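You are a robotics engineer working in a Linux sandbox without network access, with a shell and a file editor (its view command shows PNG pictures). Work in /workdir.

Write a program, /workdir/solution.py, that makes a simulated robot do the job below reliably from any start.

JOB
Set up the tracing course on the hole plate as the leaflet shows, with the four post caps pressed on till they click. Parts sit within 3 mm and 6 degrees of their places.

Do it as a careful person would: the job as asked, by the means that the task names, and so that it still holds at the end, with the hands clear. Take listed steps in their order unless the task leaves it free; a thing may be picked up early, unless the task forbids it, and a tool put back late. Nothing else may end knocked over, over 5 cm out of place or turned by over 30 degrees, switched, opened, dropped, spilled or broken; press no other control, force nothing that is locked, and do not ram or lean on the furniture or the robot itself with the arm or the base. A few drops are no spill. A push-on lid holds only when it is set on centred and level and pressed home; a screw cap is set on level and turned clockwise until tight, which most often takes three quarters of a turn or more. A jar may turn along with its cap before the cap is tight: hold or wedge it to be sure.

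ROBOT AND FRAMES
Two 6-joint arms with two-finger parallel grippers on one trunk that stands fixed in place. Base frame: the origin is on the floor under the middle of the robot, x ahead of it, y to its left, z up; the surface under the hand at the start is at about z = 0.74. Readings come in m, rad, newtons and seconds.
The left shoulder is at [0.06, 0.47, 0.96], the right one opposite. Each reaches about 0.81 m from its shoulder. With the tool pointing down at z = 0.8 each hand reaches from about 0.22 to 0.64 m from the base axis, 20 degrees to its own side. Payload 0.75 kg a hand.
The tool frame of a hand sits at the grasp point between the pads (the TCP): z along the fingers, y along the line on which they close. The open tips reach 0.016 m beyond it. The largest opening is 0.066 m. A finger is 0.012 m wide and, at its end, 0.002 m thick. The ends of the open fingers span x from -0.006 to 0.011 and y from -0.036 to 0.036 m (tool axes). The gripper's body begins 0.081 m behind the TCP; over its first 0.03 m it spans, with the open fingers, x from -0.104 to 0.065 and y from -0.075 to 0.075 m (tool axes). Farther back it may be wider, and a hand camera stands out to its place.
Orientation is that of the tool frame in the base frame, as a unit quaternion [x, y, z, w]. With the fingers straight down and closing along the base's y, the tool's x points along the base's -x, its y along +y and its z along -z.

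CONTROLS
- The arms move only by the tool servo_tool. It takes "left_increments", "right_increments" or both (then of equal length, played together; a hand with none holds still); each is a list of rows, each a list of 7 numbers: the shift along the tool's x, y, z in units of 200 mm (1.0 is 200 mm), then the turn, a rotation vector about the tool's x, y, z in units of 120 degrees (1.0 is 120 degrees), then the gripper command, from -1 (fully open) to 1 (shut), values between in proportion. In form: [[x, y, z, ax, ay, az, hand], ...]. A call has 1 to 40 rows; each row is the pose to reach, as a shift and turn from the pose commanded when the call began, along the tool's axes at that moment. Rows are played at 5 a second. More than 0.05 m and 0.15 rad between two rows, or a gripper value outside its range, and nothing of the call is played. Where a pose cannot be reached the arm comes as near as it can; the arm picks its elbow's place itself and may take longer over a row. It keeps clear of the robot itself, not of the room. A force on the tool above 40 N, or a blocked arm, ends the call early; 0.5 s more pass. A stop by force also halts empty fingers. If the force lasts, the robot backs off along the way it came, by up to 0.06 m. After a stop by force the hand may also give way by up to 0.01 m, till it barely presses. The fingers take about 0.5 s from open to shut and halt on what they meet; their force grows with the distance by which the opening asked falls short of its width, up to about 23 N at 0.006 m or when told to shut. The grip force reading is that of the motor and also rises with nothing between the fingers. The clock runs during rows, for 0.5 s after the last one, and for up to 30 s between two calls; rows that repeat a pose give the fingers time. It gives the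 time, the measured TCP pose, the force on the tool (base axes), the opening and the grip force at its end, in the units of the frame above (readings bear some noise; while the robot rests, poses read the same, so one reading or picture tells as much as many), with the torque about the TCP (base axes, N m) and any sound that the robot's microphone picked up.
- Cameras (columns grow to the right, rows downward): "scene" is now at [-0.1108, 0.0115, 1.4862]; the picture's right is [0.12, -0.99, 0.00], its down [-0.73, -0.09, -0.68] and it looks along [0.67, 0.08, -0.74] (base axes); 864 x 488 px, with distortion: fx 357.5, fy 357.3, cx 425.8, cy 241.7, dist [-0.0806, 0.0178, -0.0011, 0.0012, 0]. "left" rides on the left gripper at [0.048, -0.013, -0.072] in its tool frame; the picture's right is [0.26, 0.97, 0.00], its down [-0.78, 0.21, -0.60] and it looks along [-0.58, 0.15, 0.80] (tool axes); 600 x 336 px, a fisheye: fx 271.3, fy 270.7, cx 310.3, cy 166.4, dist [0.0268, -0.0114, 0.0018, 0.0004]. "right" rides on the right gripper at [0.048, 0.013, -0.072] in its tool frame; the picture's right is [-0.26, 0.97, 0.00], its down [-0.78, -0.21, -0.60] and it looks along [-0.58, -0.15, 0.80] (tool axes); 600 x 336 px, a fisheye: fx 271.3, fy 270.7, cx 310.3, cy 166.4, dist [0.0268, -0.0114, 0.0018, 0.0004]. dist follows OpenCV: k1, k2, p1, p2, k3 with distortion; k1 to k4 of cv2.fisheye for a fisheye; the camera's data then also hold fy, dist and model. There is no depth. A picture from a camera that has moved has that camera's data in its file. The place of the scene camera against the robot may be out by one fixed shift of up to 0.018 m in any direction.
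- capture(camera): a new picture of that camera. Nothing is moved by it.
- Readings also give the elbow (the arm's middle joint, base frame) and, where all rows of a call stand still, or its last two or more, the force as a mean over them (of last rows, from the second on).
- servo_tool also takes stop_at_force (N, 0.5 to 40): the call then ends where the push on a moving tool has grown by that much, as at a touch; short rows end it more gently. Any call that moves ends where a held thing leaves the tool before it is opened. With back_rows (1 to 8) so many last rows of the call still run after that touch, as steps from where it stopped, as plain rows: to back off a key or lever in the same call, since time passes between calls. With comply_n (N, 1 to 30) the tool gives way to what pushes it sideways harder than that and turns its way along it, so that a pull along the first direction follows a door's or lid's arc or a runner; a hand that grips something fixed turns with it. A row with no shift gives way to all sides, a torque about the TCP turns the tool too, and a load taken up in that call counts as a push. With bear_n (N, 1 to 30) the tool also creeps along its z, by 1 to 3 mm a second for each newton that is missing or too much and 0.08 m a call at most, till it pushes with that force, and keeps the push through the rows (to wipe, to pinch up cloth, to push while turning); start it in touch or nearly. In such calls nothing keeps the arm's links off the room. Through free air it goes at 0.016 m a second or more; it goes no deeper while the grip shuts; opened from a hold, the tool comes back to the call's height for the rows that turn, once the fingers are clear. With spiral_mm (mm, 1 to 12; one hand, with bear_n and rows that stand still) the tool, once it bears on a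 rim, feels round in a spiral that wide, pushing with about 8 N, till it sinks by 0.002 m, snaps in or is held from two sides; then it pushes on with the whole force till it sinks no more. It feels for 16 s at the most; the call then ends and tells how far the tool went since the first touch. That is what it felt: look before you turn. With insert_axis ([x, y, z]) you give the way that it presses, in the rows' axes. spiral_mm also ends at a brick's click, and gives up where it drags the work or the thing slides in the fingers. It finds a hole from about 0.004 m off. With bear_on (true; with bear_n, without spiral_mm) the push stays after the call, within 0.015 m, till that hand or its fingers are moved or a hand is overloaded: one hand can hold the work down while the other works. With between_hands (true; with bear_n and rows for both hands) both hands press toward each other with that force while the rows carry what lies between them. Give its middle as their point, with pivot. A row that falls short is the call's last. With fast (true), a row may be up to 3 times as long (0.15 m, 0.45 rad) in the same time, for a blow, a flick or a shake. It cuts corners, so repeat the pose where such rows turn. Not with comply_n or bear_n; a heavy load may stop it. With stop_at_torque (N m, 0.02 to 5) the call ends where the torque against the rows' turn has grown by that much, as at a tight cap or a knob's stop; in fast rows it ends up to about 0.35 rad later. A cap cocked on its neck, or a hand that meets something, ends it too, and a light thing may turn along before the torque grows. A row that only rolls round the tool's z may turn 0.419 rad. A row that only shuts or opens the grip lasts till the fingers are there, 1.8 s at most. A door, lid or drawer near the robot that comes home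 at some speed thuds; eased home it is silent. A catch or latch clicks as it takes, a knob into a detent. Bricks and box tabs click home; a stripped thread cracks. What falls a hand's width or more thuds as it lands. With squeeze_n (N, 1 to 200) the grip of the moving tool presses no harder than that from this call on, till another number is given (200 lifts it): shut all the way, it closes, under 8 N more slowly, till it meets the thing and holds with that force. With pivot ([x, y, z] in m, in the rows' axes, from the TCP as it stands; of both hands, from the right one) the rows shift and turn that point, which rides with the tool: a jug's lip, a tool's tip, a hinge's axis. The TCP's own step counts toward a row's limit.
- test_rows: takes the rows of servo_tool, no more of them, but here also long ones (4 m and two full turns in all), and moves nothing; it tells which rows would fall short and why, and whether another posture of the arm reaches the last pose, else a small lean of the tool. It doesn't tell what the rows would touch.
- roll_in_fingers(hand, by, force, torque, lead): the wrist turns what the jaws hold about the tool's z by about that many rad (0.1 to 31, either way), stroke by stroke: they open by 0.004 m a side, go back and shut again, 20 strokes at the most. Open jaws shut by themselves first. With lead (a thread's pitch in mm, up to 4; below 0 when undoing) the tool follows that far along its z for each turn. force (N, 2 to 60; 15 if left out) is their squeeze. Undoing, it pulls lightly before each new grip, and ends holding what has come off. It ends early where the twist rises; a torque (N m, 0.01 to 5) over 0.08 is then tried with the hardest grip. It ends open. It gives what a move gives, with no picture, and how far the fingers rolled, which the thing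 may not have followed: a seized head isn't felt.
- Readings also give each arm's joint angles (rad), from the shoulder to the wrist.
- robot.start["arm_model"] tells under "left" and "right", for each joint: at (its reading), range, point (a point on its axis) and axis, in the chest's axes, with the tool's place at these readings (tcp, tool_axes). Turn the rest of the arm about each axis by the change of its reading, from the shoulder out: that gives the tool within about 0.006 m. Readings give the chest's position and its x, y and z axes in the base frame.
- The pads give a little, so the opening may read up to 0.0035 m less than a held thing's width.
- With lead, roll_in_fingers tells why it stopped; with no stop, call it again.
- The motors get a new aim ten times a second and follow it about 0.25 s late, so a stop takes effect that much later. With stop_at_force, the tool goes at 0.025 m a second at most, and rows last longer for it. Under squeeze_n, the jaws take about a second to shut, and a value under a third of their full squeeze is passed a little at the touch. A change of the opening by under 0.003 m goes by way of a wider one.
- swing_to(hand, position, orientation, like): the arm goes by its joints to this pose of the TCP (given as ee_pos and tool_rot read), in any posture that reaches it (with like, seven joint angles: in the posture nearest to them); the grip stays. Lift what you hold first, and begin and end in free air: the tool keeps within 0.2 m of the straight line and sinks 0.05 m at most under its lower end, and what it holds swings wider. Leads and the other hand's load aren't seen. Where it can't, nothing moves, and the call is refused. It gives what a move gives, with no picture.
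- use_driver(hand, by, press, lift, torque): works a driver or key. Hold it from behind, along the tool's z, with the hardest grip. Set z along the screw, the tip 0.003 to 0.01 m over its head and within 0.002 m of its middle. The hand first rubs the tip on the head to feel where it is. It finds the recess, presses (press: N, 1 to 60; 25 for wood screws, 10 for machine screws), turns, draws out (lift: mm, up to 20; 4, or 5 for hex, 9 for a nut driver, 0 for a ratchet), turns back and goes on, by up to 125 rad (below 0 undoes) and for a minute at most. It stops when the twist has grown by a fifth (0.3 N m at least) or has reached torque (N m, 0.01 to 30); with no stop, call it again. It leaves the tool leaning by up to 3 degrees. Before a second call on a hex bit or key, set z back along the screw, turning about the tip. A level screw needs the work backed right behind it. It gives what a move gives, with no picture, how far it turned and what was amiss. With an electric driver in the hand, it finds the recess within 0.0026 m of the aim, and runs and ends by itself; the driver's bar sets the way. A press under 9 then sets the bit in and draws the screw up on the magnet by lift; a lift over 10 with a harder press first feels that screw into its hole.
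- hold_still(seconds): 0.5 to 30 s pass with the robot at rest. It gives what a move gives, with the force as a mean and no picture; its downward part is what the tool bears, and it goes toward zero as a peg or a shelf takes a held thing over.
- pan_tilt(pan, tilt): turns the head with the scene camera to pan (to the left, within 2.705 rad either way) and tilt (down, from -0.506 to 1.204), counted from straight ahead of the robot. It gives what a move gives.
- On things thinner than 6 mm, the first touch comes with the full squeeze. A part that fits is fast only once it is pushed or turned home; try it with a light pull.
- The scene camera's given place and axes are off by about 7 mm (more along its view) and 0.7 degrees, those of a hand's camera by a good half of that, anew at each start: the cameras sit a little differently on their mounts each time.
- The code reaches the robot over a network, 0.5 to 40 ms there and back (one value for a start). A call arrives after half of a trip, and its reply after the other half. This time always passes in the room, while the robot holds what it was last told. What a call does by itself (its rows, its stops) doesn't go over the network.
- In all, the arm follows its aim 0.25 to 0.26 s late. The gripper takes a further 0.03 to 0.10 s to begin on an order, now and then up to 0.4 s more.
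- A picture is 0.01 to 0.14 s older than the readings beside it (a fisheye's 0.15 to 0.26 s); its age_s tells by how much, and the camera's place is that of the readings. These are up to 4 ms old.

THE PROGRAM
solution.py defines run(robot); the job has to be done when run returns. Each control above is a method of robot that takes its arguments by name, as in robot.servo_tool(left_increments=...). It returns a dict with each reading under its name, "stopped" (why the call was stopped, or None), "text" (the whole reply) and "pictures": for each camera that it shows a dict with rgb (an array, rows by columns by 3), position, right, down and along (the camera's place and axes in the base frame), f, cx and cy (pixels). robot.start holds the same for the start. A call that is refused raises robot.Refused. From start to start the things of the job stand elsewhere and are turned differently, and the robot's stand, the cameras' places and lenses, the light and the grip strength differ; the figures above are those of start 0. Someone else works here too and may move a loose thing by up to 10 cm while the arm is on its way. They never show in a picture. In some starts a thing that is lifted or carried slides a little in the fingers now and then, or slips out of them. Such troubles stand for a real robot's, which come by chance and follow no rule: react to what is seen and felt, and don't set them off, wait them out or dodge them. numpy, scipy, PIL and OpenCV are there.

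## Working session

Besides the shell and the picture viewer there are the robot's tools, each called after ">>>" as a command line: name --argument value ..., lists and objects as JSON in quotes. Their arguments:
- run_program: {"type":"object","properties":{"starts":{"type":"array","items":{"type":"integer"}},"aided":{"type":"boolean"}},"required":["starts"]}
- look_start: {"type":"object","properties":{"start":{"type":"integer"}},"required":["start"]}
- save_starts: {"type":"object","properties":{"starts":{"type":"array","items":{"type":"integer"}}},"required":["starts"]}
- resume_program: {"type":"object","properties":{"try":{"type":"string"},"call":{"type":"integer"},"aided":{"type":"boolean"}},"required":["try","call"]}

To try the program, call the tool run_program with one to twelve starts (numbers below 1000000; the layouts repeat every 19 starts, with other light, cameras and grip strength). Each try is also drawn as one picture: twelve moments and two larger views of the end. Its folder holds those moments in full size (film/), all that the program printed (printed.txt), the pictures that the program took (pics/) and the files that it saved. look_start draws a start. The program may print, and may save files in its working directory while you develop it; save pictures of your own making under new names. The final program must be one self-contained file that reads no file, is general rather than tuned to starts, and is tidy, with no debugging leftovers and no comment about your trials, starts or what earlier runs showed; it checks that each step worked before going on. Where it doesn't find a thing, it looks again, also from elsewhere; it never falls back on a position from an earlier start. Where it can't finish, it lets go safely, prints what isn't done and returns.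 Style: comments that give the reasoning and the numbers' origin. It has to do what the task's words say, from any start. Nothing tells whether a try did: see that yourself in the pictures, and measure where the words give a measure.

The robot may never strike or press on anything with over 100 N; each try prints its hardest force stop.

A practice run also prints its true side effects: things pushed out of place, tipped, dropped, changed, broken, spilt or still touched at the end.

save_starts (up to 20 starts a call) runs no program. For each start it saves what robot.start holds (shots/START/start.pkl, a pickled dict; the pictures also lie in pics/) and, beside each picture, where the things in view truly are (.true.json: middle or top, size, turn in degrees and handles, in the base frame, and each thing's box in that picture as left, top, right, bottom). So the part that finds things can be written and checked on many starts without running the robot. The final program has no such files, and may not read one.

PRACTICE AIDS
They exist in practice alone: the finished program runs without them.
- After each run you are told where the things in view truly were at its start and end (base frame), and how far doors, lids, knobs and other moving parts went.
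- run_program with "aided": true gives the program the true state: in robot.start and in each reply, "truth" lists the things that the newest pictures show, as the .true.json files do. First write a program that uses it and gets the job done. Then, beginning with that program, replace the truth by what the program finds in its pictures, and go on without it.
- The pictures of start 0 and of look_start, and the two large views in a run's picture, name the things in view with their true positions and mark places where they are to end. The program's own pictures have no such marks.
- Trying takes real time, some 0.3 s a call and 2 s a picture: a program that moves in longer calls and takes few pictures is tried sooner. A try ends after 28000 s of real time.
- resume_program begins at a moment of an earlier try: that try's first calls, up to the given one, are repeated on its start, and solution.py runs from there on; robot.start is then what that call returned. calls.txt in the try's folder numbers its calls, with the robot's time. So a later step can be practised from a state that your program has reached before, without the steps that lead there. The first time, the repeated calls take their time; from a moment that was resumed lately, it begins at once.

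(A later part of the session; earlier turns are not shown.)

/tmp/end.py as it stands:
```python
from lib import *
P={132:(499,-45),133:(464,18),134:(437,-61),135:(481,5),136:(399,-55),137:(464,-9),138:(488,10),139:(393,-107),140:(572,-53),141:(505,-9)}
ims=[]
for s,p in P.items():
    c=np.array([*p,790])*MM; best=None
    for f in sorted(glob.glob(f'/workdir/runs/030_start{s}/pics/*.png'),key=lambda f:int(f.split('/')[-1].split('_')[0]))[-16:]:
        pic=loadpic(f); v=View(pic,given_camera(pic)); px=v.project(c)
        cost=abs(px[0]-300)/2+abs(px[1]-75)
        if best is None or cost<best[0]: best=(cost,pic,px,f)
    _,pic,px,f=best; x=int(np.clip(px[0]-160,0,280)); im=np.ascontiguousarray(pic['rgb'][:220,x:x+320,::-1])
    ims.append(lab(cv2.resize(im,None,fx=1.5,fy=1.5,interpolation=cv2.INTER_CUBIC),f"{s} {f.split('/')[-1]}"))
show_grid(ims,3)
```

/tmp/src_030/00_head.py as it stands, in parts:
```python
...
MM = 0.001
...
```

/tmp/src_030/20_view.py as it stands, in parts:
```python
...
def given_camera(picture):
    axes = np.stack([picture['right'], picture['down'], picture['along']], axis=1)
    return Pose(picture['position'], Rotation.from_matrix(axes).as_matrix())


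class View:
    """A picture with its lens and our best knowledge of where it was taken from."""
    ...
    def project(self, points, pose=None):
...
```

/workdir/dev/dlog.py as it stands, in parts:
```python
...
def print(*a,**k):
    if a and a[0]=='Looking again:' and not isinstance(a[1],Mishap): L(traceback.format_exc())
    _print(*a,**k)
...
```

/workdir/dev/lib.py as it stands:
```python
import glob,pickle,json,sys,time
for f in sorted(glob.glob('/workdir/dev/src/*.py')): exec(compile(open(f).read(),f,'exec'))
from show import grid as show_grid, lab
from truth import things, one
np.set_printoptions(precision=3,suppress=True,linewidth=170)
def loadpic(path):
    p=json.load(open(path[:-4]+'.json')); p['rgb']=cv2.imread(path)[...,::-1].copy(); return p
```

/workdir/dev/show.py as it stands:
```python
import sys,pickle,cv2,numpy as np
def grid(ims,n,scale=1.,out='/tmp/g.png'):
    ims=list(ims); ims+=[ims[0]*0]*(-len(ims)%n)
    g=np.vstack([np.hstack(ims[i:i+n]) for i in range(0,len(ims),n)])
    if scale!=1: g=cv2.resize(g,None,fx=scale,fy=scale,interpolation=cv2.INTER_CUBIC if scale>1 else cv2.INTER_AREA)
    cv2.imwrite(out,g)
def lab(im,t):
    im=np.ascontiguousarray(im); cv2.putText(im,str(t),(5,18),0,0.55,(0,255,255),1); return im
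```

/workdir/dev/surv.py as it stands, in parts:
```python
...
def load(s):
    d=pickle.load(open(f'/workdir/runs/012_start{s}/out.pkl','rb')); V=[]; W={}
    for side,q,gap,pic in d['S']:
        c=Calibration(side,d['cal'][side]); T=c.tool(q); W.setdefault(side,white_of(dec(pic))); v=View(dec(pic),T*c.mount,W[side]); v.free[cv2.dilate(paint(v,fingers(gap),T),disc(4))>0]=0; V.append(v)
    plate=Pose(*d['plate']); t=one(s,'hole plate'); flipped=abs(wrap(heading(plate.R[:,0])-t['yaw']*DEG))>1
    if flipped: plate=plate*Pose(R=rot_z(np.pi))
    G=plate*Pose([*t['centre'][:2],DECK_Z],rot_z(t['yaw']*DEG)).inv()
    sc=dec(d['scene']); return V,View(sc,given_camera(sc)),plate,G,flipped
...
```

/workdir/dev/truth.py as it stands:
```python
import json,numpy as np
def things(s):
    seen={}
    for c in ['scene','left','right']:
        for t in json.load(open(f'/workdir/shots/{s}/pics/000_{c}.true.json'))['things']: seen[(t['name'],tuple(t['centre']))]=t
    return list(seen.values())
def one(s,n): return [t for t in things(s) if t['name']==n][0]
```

View /tmp/g.png

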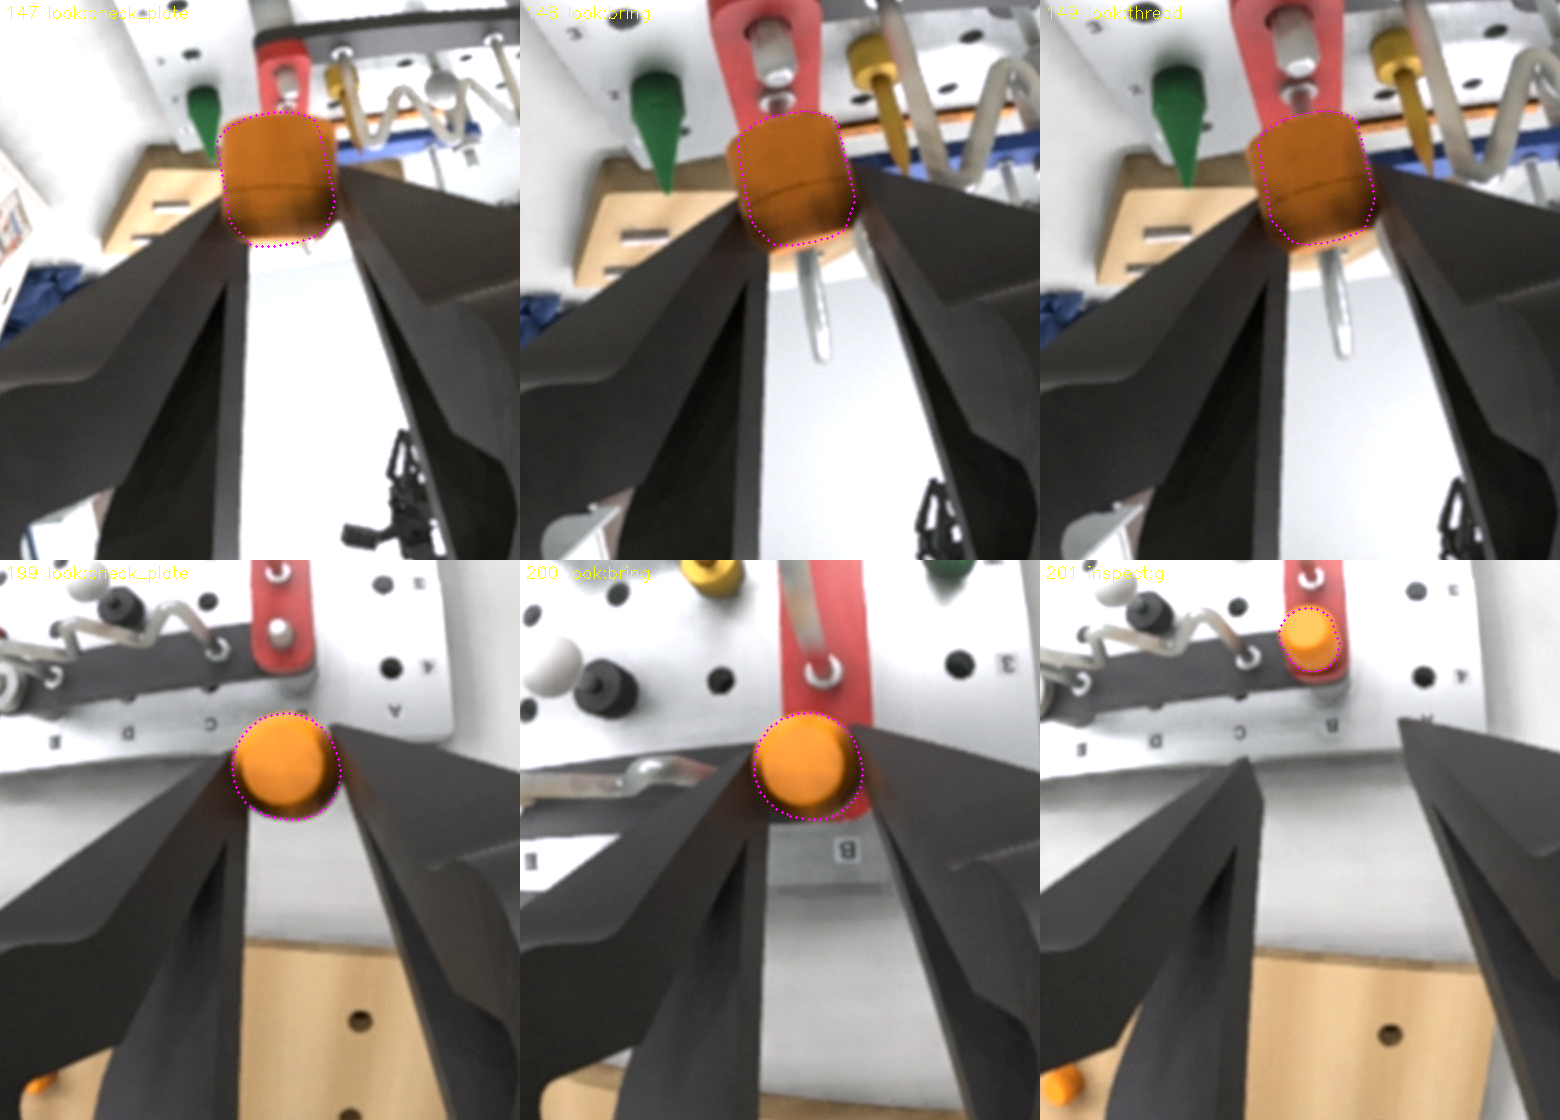

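```bash
cd /workdir/dev; cp /tmp/end.py t_end.py; python3 t_end.py
```

```text
(no output)
```

View /tmp/g.png

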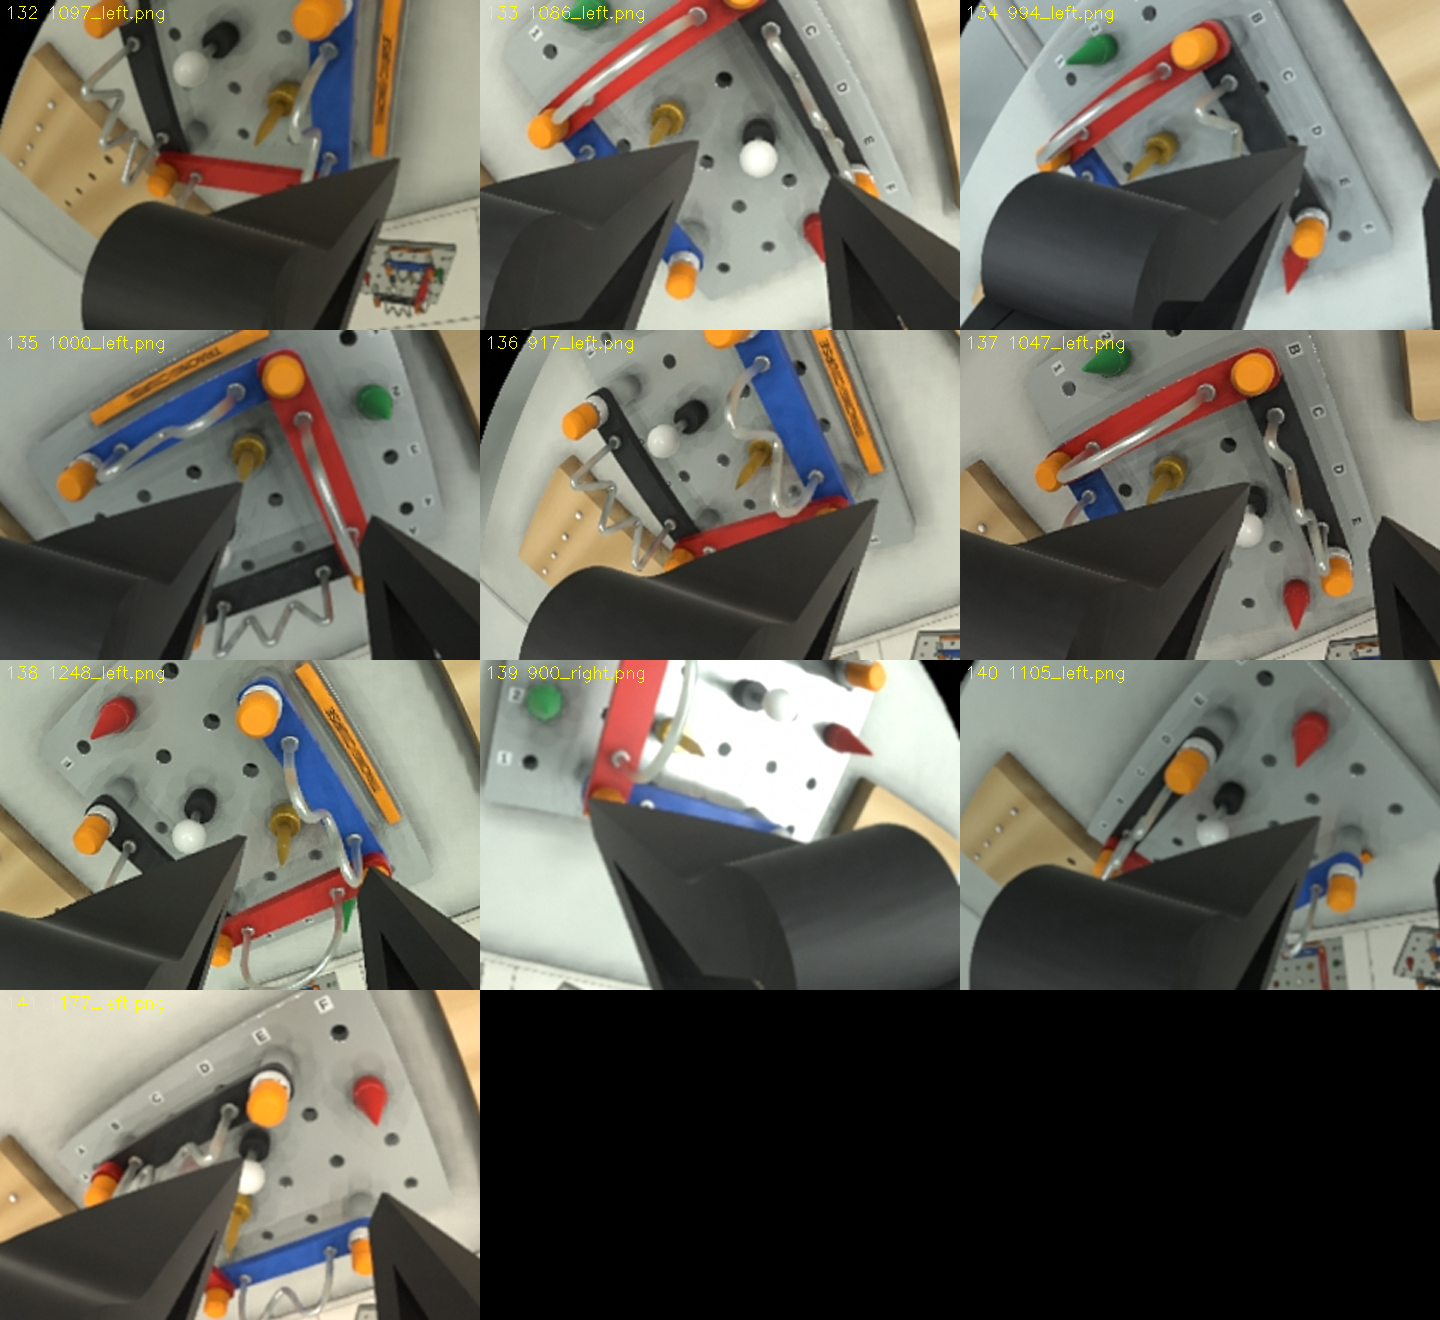

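```bash
cd /workdir/dev; cat > t_end2.py <<'EOF'
from lib import *
P={132:(499,-45),133:(464,18),134:(437,-61),135:(481,5),136:(399,-55),137:(464,-9),138:(488,10),139:(393,-107),140:(572,-53),141:(505,-9)}
ims=[]
for s,p in P.items():
    pic=loadpic(sorted(glob.glob(f'/workdir/runs/030_start{s}/pics/*scene.png'))[-1]); v=View(pic,given_camera(pic))
    im=cv2.imread(sorted(glob.glob(f'/workdir/runs/030_start{s}/film/11_*.png'))[0]); k=im.shape[1]/864
    x,y=(v.project(np.array([*p,790])*MM)*k).astype(int); r=int(60*k)
    ims.append(lab(cv2.resize(im[y-r:y+r,x-r:x+r],(360,360),interpolation=cv2.INTER_CUBIC),str(s)))
show_grid(ims,4)
for s in (133,138,141):
    out=[]
    for f in sorted(glob.glob(f'/workdir/runs/030_start{s}/pics/*.json'),key=lambda f:int(f.split('/')[-1].split('_')[0])):
        j=json.load(open(f)); n=f.split('/')[-1].split('_')
        if 'position' in j: out.append('%s%s:%d'%(n[0],n[1][0],j['position'][2]*100))
    print(s,' '.join(out[70:]))
EOF
python3 t_end2.py
```

```text
133 402l:84 408l:95 413l:87 430l:92 435r:93 441r:85 448r:96 453r:87 474r:93 477r:92 482r:84 488r:94 493r:86 513r:92 518l:94 525l:84 531l:93 536l:90 540l:89 543l:89 546l:88 549l:88 558l:86 566l:99 569l:92 574l:81 581l:92 586l:88 590l:86 593l:86 596l:86 599l:86 602l:85 611l:83 619l:92 623l:95 629l:84 635l:95 640l:91 645l:90 648l:89 651l:89 654l:89 657l:89 664l:87 672l:97 675l:96 680l:84 689l:83 701l:97 706r:99 711r:84 720l:97 723l:97 726l:97 729l:97 732l:96 735l:97 738l:97 741l:97 746r:97 750r:97 753r:97 756r:97 759r:96 762r:97 765r:97 768r:97 771r:95 776r:80 783r:95 788r:89 807r:95 812l:96 817l:84 824l:101 829l:91 848l:101 853r:95 860r:83 867r:99 872r:90 895r:99 898r:96 903r:83 912r:82 924r:96 929l:96 935l:82 941l:96 946l:91 962l:101 967r:96 973r:84 979r:101 984r:91 998r:96 1001r:96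 1007r:84 1015r:83 1028r:100 1033l:96 1041l:81 1047l:96 1052l:90 1068l:96 1071l:101 1074l:100 1077l:100 1080l:100 1083l:97 1086l:100 1089l:100 1092l:100 1097r:101 1100r:100 1103r:100 1106r:100 1109r:100 1112r:100 1116r:100 1119r:100
138 404r:93 409l:92 416l:84 422l:95 427l:87 444l:92 449r:93 455r:85 461r:96 467r:87 485r:93 488r:93 493r:84 500r:95 505r:87 527r:93 532l:94 540l:85 549l:84 557l:83 565l:98 571r:93 577r:82 583r:94 610l:97 613l:97 616l:97 619l:96 622l:94 625l:97 628l:97 632l:97 637r:99 640r:98 643r:98 646r:98 649r:97 652r:98 655r:98 658r:98 662r:95 675r:83 681r:95 687r:92 693r:92 696r:91 699r:91 702r:91 714r:88 722r:96 727l:95 733l:84 740l:95 746l:92 760l:90 763l:90 766l:90 769l:89 779l:87 788l:95 791l:93 803l:82 809l:96 817l:88 829l:97 832l:97 835l:97 838l:97 841l:93 844l:96 847l:97 850l:97 855r:99 858r:98 861r:98 864r:98 868r:98 871r:98 874r:98 877r:98 882l:94 896l:84 907l:84 919l:85 931l:85 939l:94 942l:95 948l:83 955l:95 960l:90 981l:96 984l:97 990l:85 996l:97 1001l:92 1018l:97 1023r:91 1028r:79 1034r:92 1040r:87 1058r:92 1061r:96 1066r:84 1074r:83 1089r:97 1094l:96 1101l:82 1107l:96 1113l:91 1129l:96 1134r:97 1140r:84 1143r:84 1149r:101 1154r:92 1169r:97 1172r:95 1177r:83 1183r:96 1189r:90 1203r:96 1206r:102 1209r:101 1212r:101 1215r:101 1218r:101 1221r:101 1225r:101 1228r:101 1233l:100 1236l:100 1239l:100 1242l:100 1245l:97 1248l:99 1251l:100 1254l:100
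141 398r:86 419r:92 422r:92 428r:83 434r:94 439r:86 457r:92 460r:92 467r:84 473r:95 479r:86 495r:92 500l:93 506l:84 512l:93 517l:90 523l:89 526l:89 529l:89 532l:88 543l:86 551l:95 554l:90 560l:79 567l:79 573l:90 579l:86 584l:85 587l:84 590l:84 594l:84 597l:84 600l:84 605l:84 608l:83 611l:83 614l:83 617l:83 620l:84 625l:83 628l:82 632l:82 651l:98 654l:98 657l:98 660l:97 664l:95 667l:98 670l:98 673l:98 678r:96 681r:96 684r:96 687r:96 690r:95 693r:96 696r:96 700r:96 705l:92 716l:83 722l:83 728l:94 733l:90 744l:89 747l:89 750l:88 753l:88 766l:86 774l:96 777l:95 782l:85 791l:83 798l:82 806l:95 811r:94 817r:81 823r:95 829r:90 836r:90 839r:90 842r:89 845r:89 848r:89 856r:87 864r:96 870l:95 875l:82 881l:95 886l:90 909l:95 912l:97 917l:85 924l:97 929l:92 947l:97 952r:96 957r:84 966r:83 983r:100 988l:95 994l:81 1000l:96 1005l:90 1023l:95 1028r:96 1035r:85 1039r:85 1045r:98 1050r:93 1062r:98 1066r:94 1071r:82 1077r:95 1082r:89 1098r:95 1101r:95 1107r:83 1113r:96 1118r:90 1133r:96 1136r:99 1139r:99 1142r:99 1145r:99 1148r:98 1151r:99 1154r:99 1157r:99 1162l:102 1165l:101 1168l:101 1171l:101 1174l:98 1177l:100 1180l:101 1183l:101
```

View /tmp/g.png

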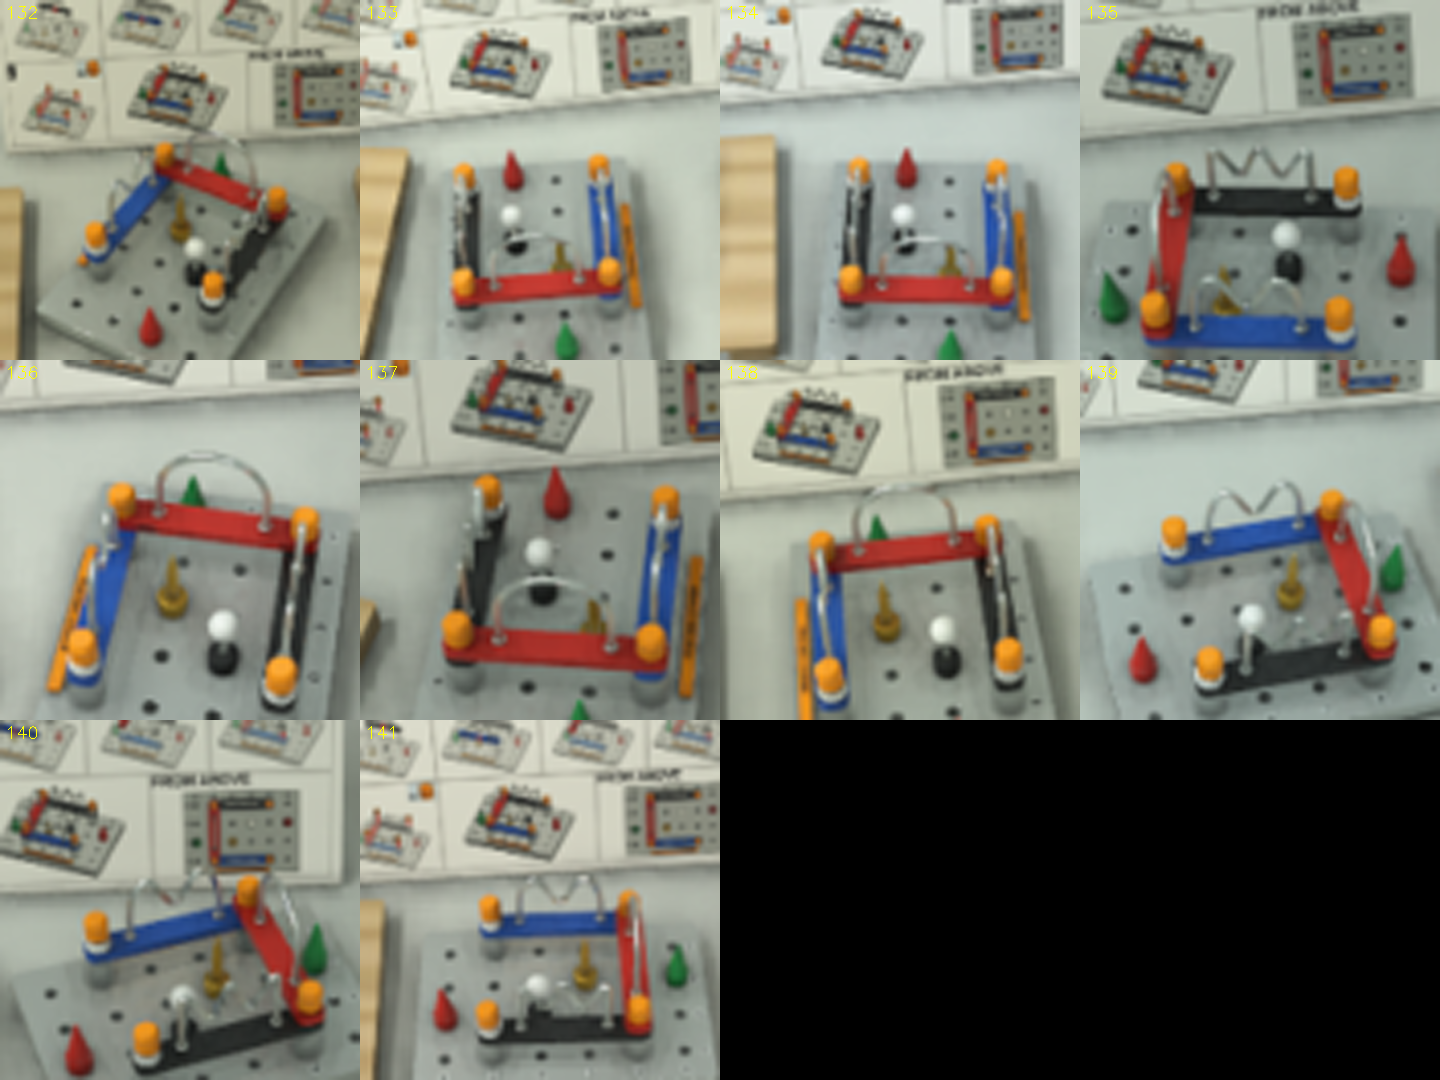

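```bash
cd /workdir/dev; cat > t_end3.py <<'EOF'
from lib import *
L=[(133,706),(133,711),(133,771),(138,577),(138,583),(138,662),(138,803),(138,809),(138,817),(138,882),(141,567),(141,579),(141,620),(141,628),(141,632),(141,705)]
ims=[]
for s,n in L:
    f=glob.glob(f'/workdir/runs/030_start{s}/pics/{n}_*.png')[0]
    ims.append(lab(np.ascontiguousarray(cv2.imread(f)[:300,100:500]),f'{s} {n}'))
show_grid(ims,4)
EOF
python3 t_end3.py; cmp ../solution.py ../runs/030_start132/solution.py && echo "solution.py is the tested one"; awk '$1>=540 && $1<=572' ../runs/030_start138/calls.txt | tr '\n' ';'
```

```text
solution.py is the tested one
540 638.1 s capture;541 638.9 s servo_tool;542 640.2 s servo_tool;543 643.3 s servo_tool;544 646.1 s servo_tool;545 646.8 s servo_tool;546 647.5 s servo_tool;547 648.3 s servo_tool;548 649.0 s servo_tool;549 649.7 s servo_tool;550 650.4 s servo_tool;551 651.2 s servo_tool;552 651.9 s servo_tool;553 652.6 s servo_tool;554 653.4 s servo_tool;555 654.1 s servo_tool;556 654.8 s servo_tool;557 655.5 s servo_tool;558 656.5 s servo_tool;559 657.4 s servo_tool;560 658.3 s servo_tool;561 659.9 s servo_tool;562 663.4 s servo_tool;563 664.2 s swing_to;564 666.5 s servo_tool;565 667.6 s hold_still;566 667.6 s capture;567 669.3 s servo_tool;568 670.4 s hold_still;569 670.4 s capture;570 672.5 s servo_tool;571 673.5 s hold_still;572 673.6 s capture;
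```

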